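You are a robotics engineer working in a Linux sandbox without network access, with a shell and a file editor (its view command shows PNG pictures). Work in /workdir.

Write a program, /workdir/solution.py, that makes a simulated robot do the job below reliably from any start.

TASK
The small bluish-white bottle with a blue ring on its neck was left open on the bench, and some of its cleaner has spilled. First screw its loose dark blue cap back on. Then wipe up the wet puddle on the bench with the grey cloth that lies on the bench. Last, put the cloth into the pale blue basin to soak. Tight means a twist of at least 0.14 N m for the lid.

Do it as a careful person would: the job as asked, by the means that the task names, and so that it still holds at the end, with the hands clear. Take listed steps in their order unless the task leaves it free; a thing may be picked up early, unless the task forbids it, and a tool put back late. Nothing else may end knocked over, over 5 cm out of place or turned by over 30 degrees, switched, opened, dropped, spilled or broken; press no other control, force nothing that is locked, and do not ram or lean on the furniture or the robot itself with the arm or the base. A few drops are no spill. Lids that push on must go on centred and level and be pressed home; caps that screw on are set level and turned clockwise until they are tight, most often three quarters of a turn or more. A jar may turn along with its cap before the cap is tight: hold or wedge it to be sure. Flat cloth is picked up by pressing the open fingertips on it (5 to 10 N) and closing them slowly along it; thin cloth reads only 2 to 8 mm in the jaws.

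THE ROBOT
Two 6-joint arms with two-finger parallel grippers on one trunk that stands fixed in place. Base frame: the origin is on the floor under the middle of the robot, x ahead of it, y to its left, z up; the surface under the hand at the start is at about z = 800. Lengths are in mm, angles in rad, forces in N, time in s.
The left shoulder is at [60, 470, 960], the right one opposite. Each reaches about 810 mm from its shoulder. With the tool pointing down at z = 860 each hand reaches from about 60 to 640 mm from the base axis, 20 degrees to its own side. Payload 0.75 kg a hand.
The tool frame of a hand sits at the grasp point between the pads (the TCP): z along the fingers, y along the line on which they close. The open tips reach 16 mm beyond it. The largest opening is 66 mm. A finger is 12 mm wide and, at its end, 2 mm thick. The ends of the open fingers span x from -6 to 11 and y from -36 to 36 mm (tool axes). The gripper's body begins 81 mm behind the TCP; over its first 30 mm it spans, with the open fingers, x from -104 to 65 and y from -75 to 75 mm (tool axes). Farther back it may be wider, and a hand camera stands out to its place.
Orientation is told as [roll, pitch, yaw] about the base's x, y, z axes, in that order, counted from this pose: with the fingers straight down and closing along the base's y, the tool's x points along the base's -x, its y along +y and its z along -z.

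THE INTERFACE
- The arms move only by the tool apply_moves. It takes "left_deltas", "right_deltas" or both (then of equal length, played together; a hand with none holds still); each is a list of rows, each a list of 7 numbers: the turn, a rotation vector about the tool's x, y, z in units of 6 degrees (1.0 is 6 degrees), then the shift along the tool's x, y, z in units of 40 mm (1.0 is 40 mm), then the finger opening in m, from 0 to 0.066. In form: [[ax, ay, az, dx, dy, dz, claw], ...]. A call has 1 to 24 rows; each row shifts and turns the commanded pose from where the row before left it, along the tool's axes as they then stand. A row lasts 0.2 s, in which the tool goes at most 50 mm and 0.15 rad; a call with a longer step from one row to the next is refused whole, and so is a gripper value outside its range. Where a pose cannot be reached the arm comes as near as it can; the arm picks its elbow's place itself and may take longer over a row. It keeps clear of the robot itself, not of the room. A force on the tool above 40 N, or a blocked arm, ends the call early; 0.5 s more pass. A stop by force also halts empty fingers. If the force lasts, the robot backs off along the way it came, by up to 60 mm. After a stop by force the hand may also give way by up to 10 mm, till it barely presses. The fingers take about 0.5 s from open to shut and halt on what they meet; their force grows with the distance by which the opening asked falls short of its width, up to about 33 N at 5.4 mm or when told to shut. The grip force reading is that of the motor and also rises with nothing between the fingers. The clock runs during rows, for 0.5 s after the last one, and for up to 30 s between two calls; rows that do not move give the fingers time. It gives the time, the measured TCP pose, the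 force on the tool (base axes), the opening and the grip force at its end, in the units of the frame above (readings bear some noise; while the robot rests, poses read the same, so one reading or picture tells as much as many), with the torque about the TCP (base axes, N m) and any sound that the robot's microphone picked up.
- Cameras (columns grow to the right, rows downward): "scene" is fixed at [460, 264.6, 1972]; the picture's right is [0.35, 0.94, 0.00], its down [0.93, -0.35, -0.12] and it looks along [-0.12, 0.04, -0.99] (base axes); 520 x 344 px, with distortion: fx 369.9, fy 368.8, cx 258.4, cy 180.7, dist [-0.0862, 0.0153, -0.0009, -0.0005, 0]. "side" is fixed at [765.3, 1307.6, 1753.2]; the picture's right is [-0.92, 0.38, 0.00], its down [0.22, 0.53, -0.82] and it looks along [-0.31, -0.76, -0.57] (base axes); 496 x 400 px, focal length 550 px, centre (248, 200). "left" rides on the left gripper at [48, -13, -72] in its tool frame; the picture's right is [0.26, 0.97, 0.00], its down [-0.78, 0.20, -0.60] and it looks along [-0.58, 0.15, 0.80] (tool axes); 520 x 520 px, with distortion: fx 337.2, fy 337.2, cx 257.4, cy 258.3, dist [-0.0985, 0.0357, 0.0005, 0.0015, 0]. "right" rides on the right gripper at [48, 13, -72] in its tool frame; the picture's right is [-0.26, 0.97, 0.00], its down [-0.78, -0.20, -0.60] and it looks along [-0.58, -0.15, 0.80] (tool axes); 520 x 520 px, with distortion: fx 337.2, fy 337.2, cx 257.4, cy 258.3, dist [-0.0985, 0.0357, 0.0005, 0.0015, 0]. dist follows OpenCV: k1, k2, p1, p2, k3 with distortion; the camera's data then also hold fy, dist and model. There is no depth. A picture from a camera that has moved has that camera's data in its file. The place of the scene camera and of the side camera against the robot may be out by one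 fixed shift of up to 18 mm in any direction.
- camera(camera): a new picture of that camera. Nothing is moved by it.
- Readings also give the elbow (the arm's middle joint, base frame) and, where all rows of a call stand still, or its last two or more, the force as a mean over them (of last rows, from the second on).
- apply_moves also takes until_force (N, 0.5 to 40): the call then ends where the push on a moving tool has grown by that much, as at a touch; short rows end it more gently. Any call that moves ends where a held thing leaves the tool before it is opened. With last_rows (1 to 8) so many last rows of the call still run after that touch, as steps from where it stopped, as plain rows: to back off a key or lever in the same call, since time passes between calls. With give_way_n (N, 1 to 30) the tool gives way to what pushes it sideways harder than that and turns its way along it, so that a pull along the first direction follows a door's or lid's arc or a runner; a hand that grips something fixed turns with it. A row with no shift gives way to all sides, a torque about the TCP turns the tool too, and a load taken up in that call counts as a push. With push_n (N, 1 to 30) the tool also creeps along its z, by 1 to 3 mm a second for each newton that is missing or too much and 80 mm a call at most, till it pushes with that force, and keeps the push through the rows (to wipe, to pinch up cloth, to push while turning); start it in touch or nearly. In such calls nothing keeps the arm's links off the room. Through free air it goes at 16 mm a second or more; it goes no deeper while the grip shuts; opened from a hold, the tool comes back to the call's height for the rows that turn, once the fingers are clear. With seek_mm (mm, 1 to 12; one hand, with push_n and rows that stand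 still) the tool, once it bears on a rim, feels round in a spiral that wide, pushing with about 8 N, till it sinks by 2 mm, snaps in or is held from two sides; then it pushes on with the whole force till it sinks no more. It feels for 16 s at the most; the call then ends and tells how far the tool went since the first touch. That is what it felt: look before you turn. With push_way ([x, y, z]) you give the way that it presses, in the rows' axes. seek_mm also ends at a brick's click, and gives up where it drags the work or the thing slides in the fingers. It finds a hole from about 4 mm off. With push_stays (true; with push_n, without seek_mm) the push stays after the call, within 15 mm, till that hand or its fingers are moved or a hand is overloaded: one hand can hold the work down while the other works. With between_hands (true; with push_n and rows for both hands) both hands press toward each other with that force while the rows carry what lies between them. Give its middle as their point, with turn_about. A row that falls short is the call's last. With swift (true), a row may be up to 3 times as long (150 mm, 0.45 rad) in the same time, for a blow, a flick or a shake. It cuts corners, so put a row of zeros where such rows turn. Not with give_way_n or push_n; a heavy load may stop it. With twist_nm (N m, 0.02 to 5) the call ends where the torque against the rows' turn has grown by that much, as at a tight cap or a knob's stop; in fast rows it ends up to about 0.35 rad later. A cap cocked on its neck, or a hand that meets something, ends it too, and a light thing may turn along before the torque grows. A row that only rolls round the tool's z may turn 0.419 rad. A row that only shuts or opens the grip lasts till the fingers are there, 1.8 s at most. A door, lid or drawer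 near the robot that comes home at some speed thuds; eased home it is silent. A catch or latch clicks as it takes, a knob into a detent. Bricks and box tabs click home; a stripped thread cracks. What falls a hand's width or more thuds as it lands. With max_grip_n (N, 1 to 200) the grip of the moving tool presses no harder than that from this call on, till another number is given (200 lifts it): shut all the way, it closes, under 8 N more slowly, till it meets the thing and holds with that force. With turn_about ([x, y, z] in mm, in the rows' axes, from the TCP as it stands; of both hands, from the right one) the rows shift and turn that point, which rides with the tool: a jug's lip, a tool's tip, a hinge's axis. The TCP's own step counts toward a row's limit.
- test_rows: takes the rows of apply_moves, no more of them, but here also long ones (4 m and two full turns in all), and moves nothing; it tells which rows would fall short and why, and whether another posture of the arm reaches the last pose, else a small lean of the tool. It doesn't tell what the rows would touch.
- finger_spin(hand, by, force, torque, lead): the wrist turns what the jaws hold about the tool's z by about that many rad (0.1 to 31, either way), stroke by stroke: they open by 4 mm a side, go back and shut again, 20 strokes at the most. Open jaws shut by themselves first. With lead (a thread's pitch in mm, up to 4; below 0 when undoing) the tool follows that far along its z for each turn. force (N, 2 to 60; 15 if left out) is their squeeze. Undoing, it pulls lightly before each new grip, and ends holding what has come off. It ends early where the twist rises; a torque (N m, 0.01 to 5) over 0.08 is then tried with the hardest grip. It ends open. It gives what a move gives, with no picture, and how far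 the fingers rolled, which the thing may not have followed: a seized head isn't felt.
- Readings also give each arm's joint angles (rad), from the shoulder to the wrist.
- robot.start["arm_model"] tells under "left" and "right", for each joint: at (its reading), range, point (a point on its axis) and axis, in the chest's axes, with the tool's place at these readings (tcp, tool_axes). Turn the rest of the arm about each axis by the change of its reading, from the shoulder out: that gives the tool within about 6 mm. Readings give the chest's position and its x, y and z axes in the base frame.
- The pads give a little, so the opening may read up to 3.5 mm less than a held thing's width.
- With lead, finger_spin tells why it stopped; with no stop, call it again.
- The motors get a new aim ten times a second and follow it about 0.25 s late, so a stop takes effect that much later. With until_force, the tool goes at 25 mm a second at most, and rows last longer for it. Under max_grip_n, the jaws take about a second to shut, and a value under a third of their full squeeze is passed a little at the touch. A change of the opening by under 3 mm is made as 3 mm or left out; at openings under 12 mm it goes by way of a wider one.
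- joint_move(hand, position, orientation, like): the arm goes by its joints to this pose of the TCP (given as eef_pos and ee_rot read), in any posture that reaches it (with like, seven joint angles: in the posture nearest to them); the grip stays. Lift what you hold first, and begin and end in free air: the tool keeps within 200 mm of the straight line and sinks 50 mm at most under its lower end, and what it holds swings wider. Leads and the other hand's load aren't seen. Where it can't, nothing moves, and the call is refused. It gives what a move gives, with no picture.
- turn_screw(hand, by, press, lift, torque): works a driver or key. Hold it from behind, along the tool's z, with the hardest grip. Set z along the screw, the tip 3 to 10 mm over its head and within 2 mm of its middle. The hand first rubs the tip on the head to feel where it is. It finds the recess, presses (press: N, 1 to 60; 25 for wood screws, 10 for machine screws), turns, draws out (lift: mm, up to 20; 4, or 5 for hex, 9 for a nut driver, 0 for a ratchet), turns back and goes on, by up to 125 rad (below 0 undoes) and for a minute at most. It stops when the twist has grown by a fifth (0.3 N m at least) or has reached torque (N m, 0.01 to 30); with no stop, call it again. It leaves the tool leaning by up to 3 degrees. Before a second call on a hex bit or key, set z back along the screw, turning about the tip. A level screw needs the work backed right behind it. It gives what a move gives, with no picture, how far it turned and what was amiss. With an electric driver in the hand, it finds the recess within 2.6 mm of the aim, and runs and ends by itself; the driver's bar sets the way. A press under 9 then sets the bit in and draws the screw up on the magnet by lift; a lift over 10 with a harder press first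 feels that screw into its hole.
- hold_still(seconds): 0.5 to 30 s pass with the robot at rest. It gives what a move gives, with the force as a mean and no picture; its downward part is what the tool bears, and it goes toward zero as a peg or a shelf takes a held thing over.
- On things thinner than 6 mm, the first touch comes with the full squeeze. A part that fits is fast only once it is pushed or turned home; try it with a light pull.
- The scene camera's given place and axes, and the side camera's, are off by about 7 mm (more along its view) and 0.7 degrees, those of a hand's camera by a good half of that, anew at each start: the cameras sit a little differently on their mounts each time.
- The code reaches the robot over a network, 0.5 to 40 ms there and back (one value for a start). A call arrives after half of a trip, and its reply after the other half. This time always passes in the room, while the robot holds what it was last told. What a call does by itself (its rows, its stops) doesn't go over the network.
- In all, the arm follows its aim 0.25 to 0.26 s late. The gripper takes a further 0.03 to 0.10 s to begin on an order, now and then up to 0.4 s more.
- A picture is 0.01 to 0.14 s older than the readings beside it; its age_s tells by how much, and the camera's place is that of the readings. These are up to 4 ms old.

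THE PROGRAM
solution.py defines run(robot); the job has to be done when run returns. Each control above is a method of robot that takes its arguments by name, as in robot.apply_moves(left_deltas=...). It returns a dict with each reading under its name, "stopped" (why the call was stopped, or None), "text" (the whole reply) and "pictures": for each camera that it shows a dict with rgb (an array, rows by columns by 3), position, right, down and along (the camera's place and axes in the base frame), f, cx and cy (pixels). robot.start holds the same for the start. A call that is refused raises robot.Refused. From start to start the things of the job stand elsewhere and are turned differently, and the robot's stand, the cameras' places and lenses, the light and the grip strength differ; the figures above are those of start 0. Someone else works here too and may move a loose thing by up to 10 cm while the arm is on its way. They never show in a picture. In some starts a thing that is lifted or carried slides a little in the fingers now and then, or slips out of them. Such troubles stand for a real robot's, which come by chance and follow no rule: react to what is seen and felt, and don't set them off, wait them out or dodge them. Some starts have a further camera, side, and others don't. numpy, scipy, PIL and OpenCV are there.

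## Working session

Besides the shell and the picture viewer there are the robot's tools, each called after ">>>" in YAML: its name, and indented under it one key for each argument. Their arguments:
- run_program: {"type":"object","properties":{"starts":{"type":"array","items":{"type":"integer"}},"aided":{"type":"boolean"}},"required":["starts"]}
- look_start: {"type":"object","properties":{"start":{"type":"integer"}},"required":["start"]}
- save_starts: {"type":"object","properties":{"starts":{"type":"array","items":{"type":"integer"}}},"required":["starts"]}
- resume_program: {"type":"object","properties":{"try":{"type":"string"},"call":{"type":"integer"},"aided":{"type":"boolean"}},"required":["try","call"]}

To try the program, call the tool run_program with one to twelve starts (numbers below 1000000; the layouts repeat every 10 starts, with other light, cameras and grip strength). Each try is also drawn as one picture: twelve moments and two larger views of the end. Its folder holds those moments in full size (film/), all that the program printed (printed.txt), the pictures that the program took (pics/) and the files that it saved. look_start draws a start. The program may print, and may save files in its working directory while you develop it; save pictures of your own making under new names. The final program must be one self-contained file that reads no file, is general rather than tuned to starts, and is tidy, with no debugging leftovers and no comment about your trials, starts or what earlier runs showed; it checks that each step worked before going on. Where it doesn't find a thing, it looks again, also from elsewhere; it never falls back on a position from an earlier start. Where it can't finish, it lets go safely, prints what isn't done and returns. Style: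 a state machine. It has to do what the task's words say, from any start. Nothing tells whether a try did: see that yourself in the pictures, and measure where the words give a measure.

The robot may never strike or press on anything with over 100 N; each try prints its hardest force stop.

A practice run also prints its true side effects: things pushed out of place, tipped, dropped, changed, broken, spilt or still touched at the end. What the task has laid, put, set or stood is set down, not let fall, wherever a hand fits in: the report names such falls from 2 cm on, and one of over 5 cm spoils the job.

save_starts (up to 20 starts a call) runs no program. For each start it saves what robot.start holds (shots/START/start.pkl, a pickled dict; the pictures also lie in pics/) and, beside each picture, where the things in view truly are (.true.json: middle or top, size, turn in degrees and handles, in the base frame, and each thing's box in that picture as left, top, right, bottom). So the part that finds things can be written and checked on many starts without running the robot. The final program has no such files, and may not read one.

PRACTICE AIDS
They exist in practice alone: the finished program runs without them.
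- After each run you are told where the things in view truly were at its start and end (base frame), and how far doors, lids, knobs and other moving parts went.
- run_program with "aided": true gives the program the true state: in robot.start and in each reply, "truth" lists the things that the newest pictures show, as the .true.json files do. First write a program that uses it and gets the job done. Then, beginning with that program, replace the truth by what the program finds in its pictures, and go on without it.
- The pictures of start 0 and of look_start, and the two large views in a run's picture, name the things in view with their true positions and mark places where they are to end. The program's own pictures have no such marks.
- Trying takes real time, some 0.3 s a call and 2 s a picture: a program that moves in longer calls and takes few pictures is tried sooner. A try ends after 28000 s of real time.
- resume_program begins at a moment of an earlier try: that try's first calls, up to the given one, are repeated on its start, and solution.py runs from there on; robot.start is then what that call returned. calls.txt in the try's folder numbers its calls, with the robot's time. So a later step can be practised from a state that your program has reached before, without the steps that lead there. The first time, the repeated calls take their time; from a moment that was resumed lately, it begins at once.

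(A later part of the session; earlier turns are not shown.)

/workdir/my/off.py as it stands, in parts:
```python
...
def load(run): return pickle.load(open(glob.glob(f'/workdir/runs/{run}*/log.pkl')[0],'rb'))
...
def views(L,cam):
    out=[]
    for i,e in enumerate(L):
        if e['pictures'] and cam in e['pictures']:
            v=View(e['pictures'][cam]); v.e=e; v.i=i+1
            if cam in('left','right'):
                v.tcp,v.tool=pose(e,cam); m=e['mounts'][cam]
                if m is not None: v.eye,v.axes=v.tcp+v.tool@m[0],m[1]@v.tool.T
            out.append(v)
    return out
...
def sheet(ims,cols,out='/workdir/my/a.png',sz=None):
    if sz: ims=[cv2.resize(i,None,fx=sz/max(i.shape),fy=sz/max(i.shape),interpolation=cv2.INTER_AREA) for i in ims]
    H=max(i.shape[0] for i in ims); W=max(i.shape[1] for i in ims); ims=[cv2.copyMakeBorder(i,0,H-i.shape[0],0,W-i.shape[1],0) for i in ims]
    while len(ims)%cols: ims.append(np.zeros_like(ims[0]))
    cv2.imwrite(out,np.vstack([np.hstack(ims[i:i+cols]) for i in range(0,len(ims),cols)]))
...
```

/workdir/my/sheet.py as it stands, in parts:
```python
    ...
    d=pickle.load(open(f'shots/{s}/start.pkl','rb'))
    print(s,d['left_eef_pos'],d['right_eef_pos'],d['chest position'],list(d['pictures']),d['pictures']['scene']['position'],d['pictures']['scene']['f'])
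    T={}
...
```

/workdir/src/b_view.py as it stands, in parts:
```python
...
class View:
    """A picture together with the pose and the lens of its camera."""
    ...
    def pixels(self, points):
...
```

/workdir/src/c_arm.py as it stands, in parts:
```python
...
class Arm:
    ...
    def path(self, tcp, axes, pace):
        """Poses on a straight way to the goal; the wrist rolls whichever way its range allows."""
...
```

View /workdir/my/a.png

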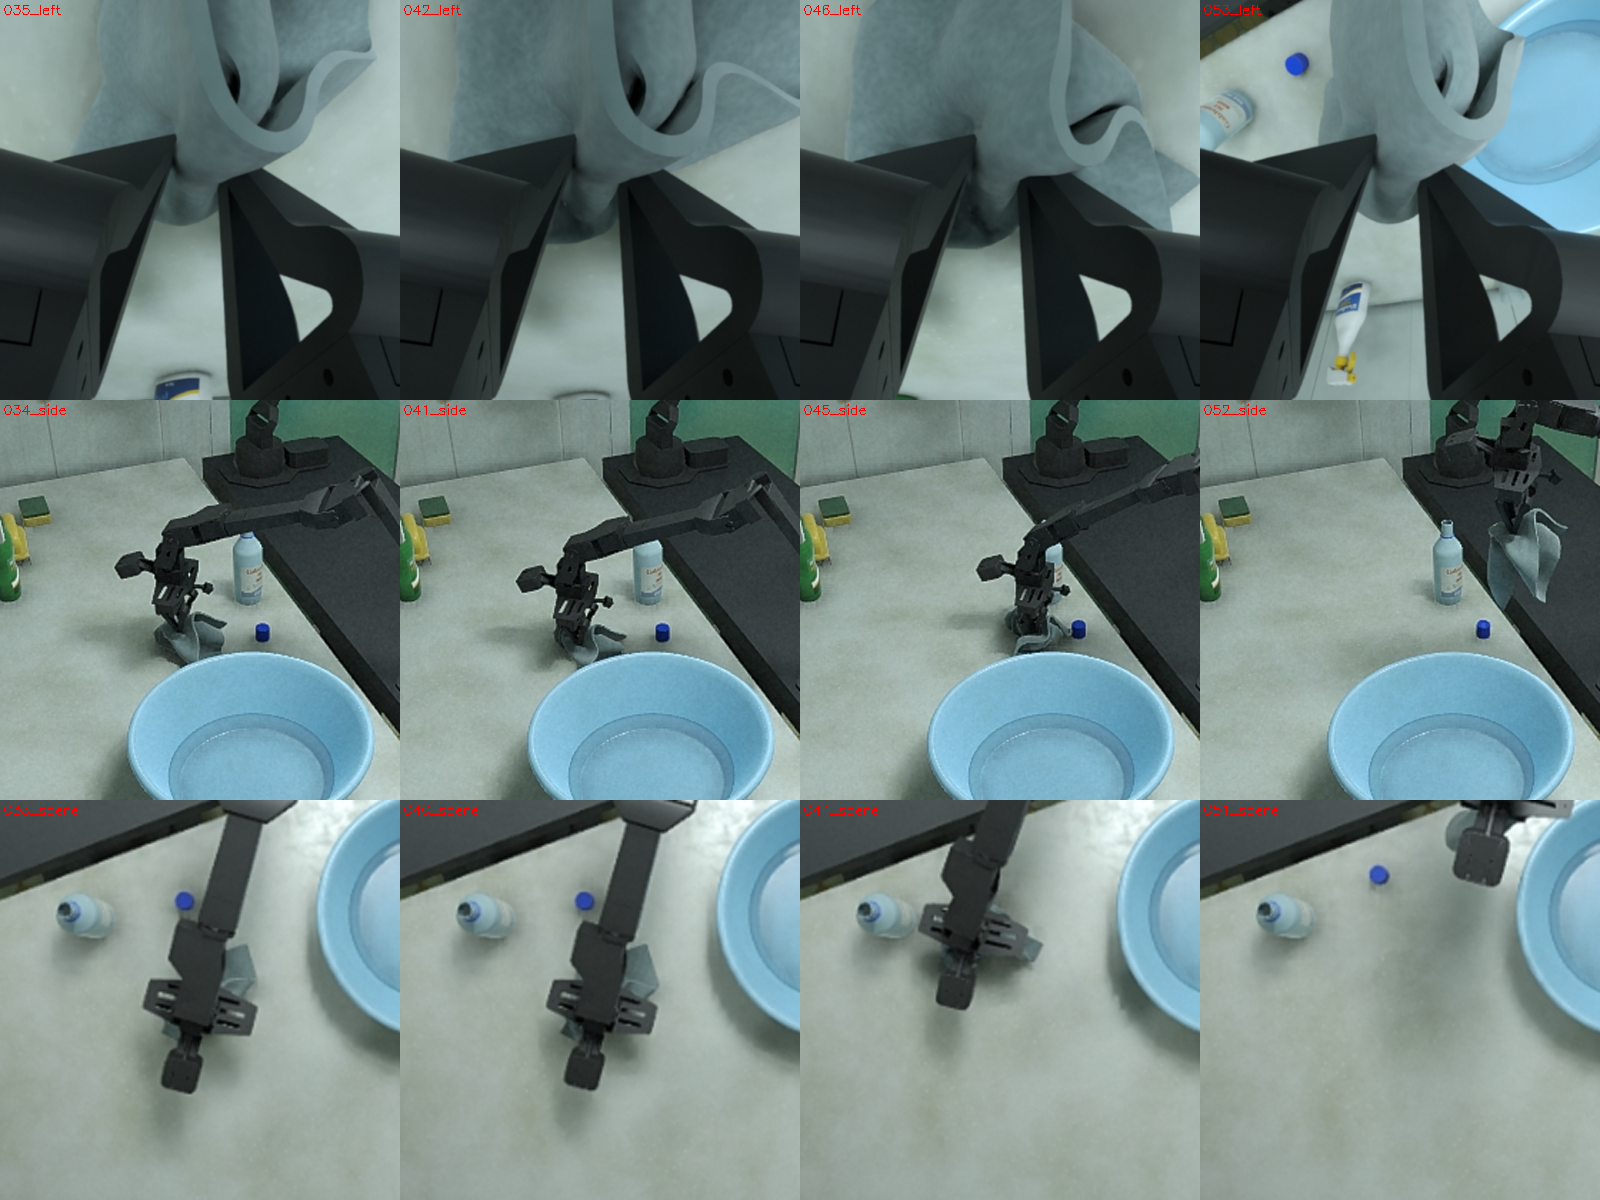

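>>> save_starts:
  starts: [20,21,22,24,25,26,27,28,29,30,31,32,34,35,36,37,38,39,40,41]

```text
shots/20: start.pkl, pics/000_scene.true.json, pics/000_right.true.json, pics/000_left.true.json, pics/000_side.true.json
shots/21: start.pkl, pics/000_scene.true.json, pics/000_right.true.json, pics/000_left.true.json, pics/000_side.true.json
shots/22: start.pkl, pics/000_scene.true.json, pics/000_right.true.json, pics/000_left.true.json, pics/000_side.true.json
shots/24: start.pkl, pics/000_scene.true.json, pics/000_right.true.json, pics/000_left.true.json, pics/000_side.true.json
shots/25: start.pkl, pics/000_scene.true.json, pics/000_right.true.json, pics/000_left.true.json, pics/000_side.true.json
shots/26: start.pkl, pics/000_scene.true.json, pics/000_right.true.json, pics/000_left.true.json, pics/000_side.true.json
shots/27: start.pkl, pics/000_scene.true.json, pics/000_right.true.json, pics/000_left.true.json, pics/000_side.true.json
shots/28: start.pkl, pics/000_scene.true.json, pics/000_right.true.json, pics/000_left.true.json, pics/000_side.true.json
shots/29: start.pkl, pics/000_scene.true.json, pics/000_right.true.json, pics/000_left.true.json, pics/000_side.true.json
shots/30: start.pkl, pics/000_scene.true.json, pics/000_right.true.json, pics/000_left.true.json, pics/000_side.true.json
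shots/31: start.pkl, pics/000_scene.true.json, pics/000_right.true.json, pics/000_left.true.json, pics/000_side.true.json
shots/32: start.pkl, pics/000_scene.true.json, pics/000_right.true.json, pics/000_left.true.json, pics/000_side.true.json
shots/34: start.pkl, pics/000_scene.true.json, pics/000_right.true.json, pics/000_left.true.json, pics/000_side.true.json
shots/35: start.pkl, pics/000_scene.true.json, pics/000_right.true.json, pics/000_left.true.json, pics/000_side.true.json
shots/36: start.pkl, pics/000_scene.true.json, pics/000_right.true.json, pics/000_left.true.json, pics/000_side.true.json
shots/37: start.pkl, pics/000_scene.true.json, pics/000_right.true.json, pics/000_left.true.json, pics/000_side.true.json
shots/38: start.pkl, pics/000_scene.true.json, pics/000_right.true.json, pics/000_left.true.json, pics/000_side.true.json
shots/39: start.pkl, pics/000_scene.true.json, pics/000_right.true.json, pics/000_left.true.json, pics/000_side.true.json
shots/40: start.pkl, pics/000_scene.true.json, pics/000_right.true.json, pics/000_left.true.json, pics/000_side.true.json
shots/41: start.pkl, pics/000_scene.true.json, pics/000_right.true.json, pics/000_left.true.json, pics/000_side.true.json
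```

```bash
cd /workdir && cat >> my/off.py <<'EOF'
import json,os
def shot(s):
    st=pickle.load(open(f'/workdir/shots/{s}/start.pkl','rb')); T={}
    for f in glob.glob(f'/workdir/shots/{s}/pics/*.true.json'):
        for t in json.load(open(f))['things']: T[t['name'].split()[-1]]=t
    return st,T
def shots(): return sorted(int(d) for d in os.listdir('/workdir/shots') if os.path.exists(f'/workdir/shots/{d}/start.pkl'))
EOF
cat > my/b1.py <<'EOF'
from off import *
ims=[]
X,Y=np.meshgrid(np.arange(800,180,-2.),np.arange(760,-380,-2.),indexing='ij'); P=np.stack([X,Y,X*0+800],-1)
for s in shots()[:40]:
    st,T=shot(s); v=View(st['pictures']['scene']); px=v.pixels(P.reshape(-1,3)).reshape(*X.shape,2).astype(np.float32)
    o=cv2.remap(v.rgb,px[...,0],px[...,1],cv2.INTER_LINEAR); m=np.median(o[20:280,250:].reshape(-1,3),0)
    print(s,m,list(st['pictures']),np.array(st['left_eef_pos']),np.array(st['right_eef_pos']))
    im=np.clip(o/m*170,0,255)[...,::-1].astype(np.uint8).copy(); cv2.putText(im,str(s),(3,20),0,0.7,(0,0,255),2); ims.append(im)
sheet(ims[18:38],4,sz=480)
EOF
python3 my/b1.py
```

```text
0 [137.5 150.7 141. ] ['scene', 'right', 'left', 'side'] [ 303.8  287.8 1146.1] [ 287.7  -40.  1115.8]
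1 [160.2 172.  157.4] ['scene', 'right', 'left', 'side'] [ 370.4  318.  1117.8] [ 300.7 -470.  1158.3]
2 [176.3 184.6 168.5] ['scene', 'right', 'left', 'side'] [ 282.9  213.5 1118.1] [ 286.6  -45.7 1115.7]
4 [146.7 154.5 146.3] ['scene', 'right', 'left', 'side'] [ 273.7  224.4 1165.4] [ 300.5 -470.3 1158.3]
5 [149.9 157.  144.4] ['scene', 'right', 'left', 'side'] [ 330.   258.2 1118.1] [ 300.6 -469.7 1158.7]
6 [136.3 146.9 133. ] ['scene', 'right', 'left', 'side'] [ 325.   323.4 1119.2] [ 300.8 -470.3 1158.2]
7 [144.8 159.5 141.9] ['scene', 'right', 'left', 'side'] [ 304.4  181.4 1144. ] [ 287.4  -38.7 1116.1]
8 [179.4 191.7 175.7] ['scene', 'right', 'left', 'side'] [ 290.6  203.7 1156.5] [ 300.5 -469.7 1158.7]
9 [161.4 171.2 160. ] ['scene', 'right', 'left', 'side'] [ 317.4  273.5 1118.3] [ 300.3 -470.2 1158.7]
10 [141.1 154.  148.8] ['scene', 'right', 'left', 'side'] [ 300.3  291.5 1156.8] [ 288.1  -37.6 1116. ]
11 [150.  163.1 149.7] ['scene', 'right', 'left', 'side'] [ 309.   281.9 1118.2] [ 284.8  -56.7 1116.9]
12 [151.4 157.7 142.5] ['scene', 'right', 'left', 'side'] [ 294.9  196.3 1156.6] [ 300.5 -470.1 1157.8]
14 [131.8 141.9 130. ] ['scene', 'right', 'left', 'side'] [ 271.5  227.3 1164.4] [ 300.3 -470.1 1158.2]
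15 [135.9 149.  139.3] ['scene', 'right', 'left', 'side'] [ 329.9  258.5 1118.2] [ 300.6 -469.4 1158.8]
16 [160.6 174.6 170.9] ['scene', 'right', 'left', 'side'] [ 310.7  280.4 1118.9] [ 300.6 -470.3 1158. ]
17 [156.  177.4 170.9] ['scene', 'right', 'left', 'side'] [ 300.4  188.1 1118.1] [ 280.5  -74.2 1116.8]
18 [152.1 156.7 140.6] ['scene', 'right', 'left', 'side'] [ 290.3  204.2 1118.2] [ 284.1  -59.6 1116.7]
19 [132.6 156.6 146.7] ['scene', 'right', 'left', 'side'] [ 294.4  298.4 1151.2] [ 300.3 -470.1 1158.9]
20 [168.7 177.8 162. ] ['scene', 'right', 'left', 'side'] [ 283.4  308.5 1142.5] [ 300.5 -469.8 1158.1]
21 [127.  142.2 138.2] ['scene', 'right', 'left', 'side'] [ 316.   273.6 1118.1] [ 285.8  -51.8 1116.9]
22 [134.1 149.8 146.3] ['scene', 'right', 'left', 'side'] [ 316.7  273.5 1118.1] [ 286.6  -43.3 1115.7]
24 [154.8 159.8 140.8] ['scene', 'right', 'left', 'side'] [ 328.   258.9 1117.9] [ 300.3 -470.1 1158.2]
25 [164.8 179.7 170.4] ['scene', 'right', 'left', 'side'] [ 300.7  291.8 1118.8] [ 300.6 -469.6 1158.3]
26 [156.6 170.7 163.2] ['scene', 'right', 'left', 'side'] [ 307.1  284.2 1119.3] [ 300.5 -470.3 1158. ]
27 [157.9 170.9 161.8] ['scene', 'right', 'left', 'side'] [ 306.5  178.2 1118. ] [ 285.2  -52.4 1116.5]
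28 [139.3 147.9 136.9] ['scene', 'right', 'left', 'side'] [ 311.5  280.  1148. ] [ 300.6 -469.9 1158.5]
29 [141.9 155.4 144.5] ['scene', 'right', 'left', 'side'] [ 314.2  277.5 1177.8] [ 286.6  -46.1 1116.9]
30 [151.9 160.4 149. ] ['scene', 'right', 'left', 'side'] [ 351.   306.3 1118.5] [ 288.9  -37.1 1115.9]
31 [131.2 143.6 131.6] ['scene', 'right', 'left', 'side'] [ 282.8  213.4 1117.8] [ 285.7  -51.3 1117.1]
32 [151.  164.1 153.6] ['scene', 'right', 'left', 'side'] [ 332.9  253.4 1117.7] [ 300.7 -470.1 1157.9]
34 [133.1 142.3 135.1] ['scene', 'right', 'left', 'side'] [ 296.8  193.3 1117.5] [ 286.2  -48.3 1116.7]
35 [144.7 161.7 152.8] ['scene', 'right', 'left', 'side'] [ 330.4  257.8 1118.5] [ 300.6 -469.6 1158.6]
36 [163.1 170.6 153.4] ['scene', 'right', 'left', 'side'] [ 304.9  349.  1119.5] [ 300.6 -470.3 1158.1]
37 [149.  155.5 141.9] ['scene', 'right', 'left', 'side'] [ 311.8  168.5 1118.1] [ 300.4 -469.8 1158.3]
38 [124.5 137.6 124. ] ['scene', 'right', 'left', 'side'] [ 285.2  210.8 1118.6] [ 285.4  -53.3 1116.7]
39 [147.9 158.7 147.6] ['scene', 'right', 'left', 'side'] [ 347.9  317.5 1118.1] [ 284.5  -57.5 1117. ]
40 [165.7 173.9 160.6] ['scene', 'right', 'left', 'side'] [ 362.9  348.7 1118.5] [ 300.5 -469.7 1158.4]
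41 [160.8 174.2 168.1] ['scene', 'right', 'left', 'side'] [ 288.8  205.1 1159.5] [ 300.4 -470.  1158.4]
```

View /workdir/my/a.png

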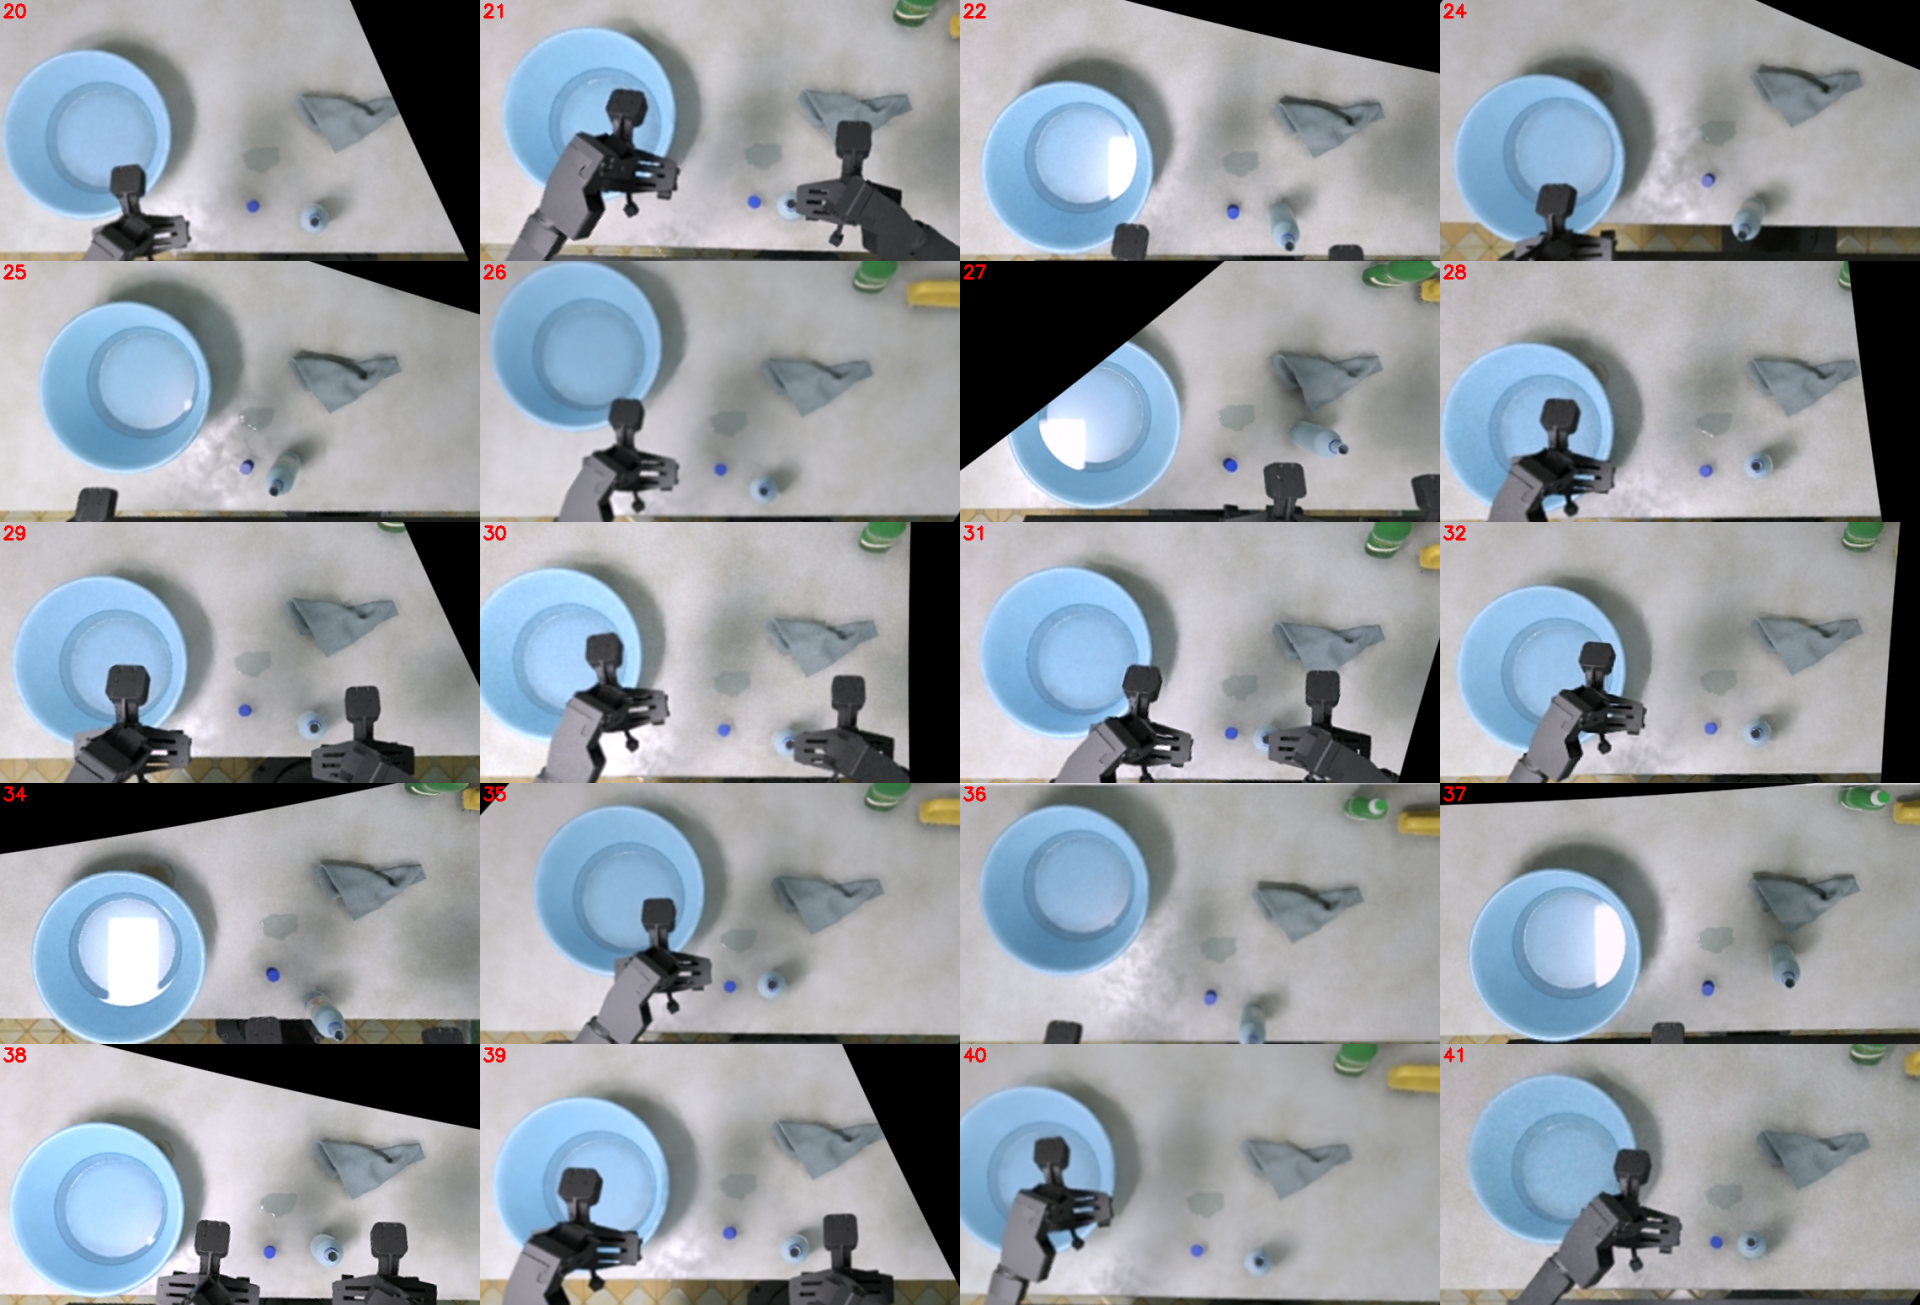

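```bash
cd /workdir && cat > my/b1.py <<'EOF'
from off import *
ims=[]
X,Y=np.meshgrid(np.arange(760,180,-2.),np.arange(400,-300,-2.),indexing='ij'); P=np.stack([X,Y,X*0+800],-1)
for s in [20,22,24,25,27,28,34,36,37,38,40,41]:
    st,T=shot(s); v=View(st['pictures']['scene']); px=v.pixels(P.reshape(-1,3)).reshape(*X.shape,2).astype(np.float32)
    o=cv2.remap(v.rgb,px[...,0],px[...,1],cv2.INTER_LINEAR); m=np.median(o[o.min(2)>20],0)
    l=np.log(cv2.GaussianBlur(o,(0,0),2)/m+0.02); r,g,b=l.transpose(2,0,1)
    for f in ((g-r)/0.12,(b-r)/0.3):
        im=cv2.applyColorMap(np.clip(f*200+55,0,255).astype(np.uint8),cv2.COLORMAP_TURBO); cv2.putText(im,str(s),(3,20),0,0.7,(255,255,255),2); ims.append(im)
sheet(ims,6,sz=320)
EOF
python3 my/b1.py
```

```text
(no output)
```

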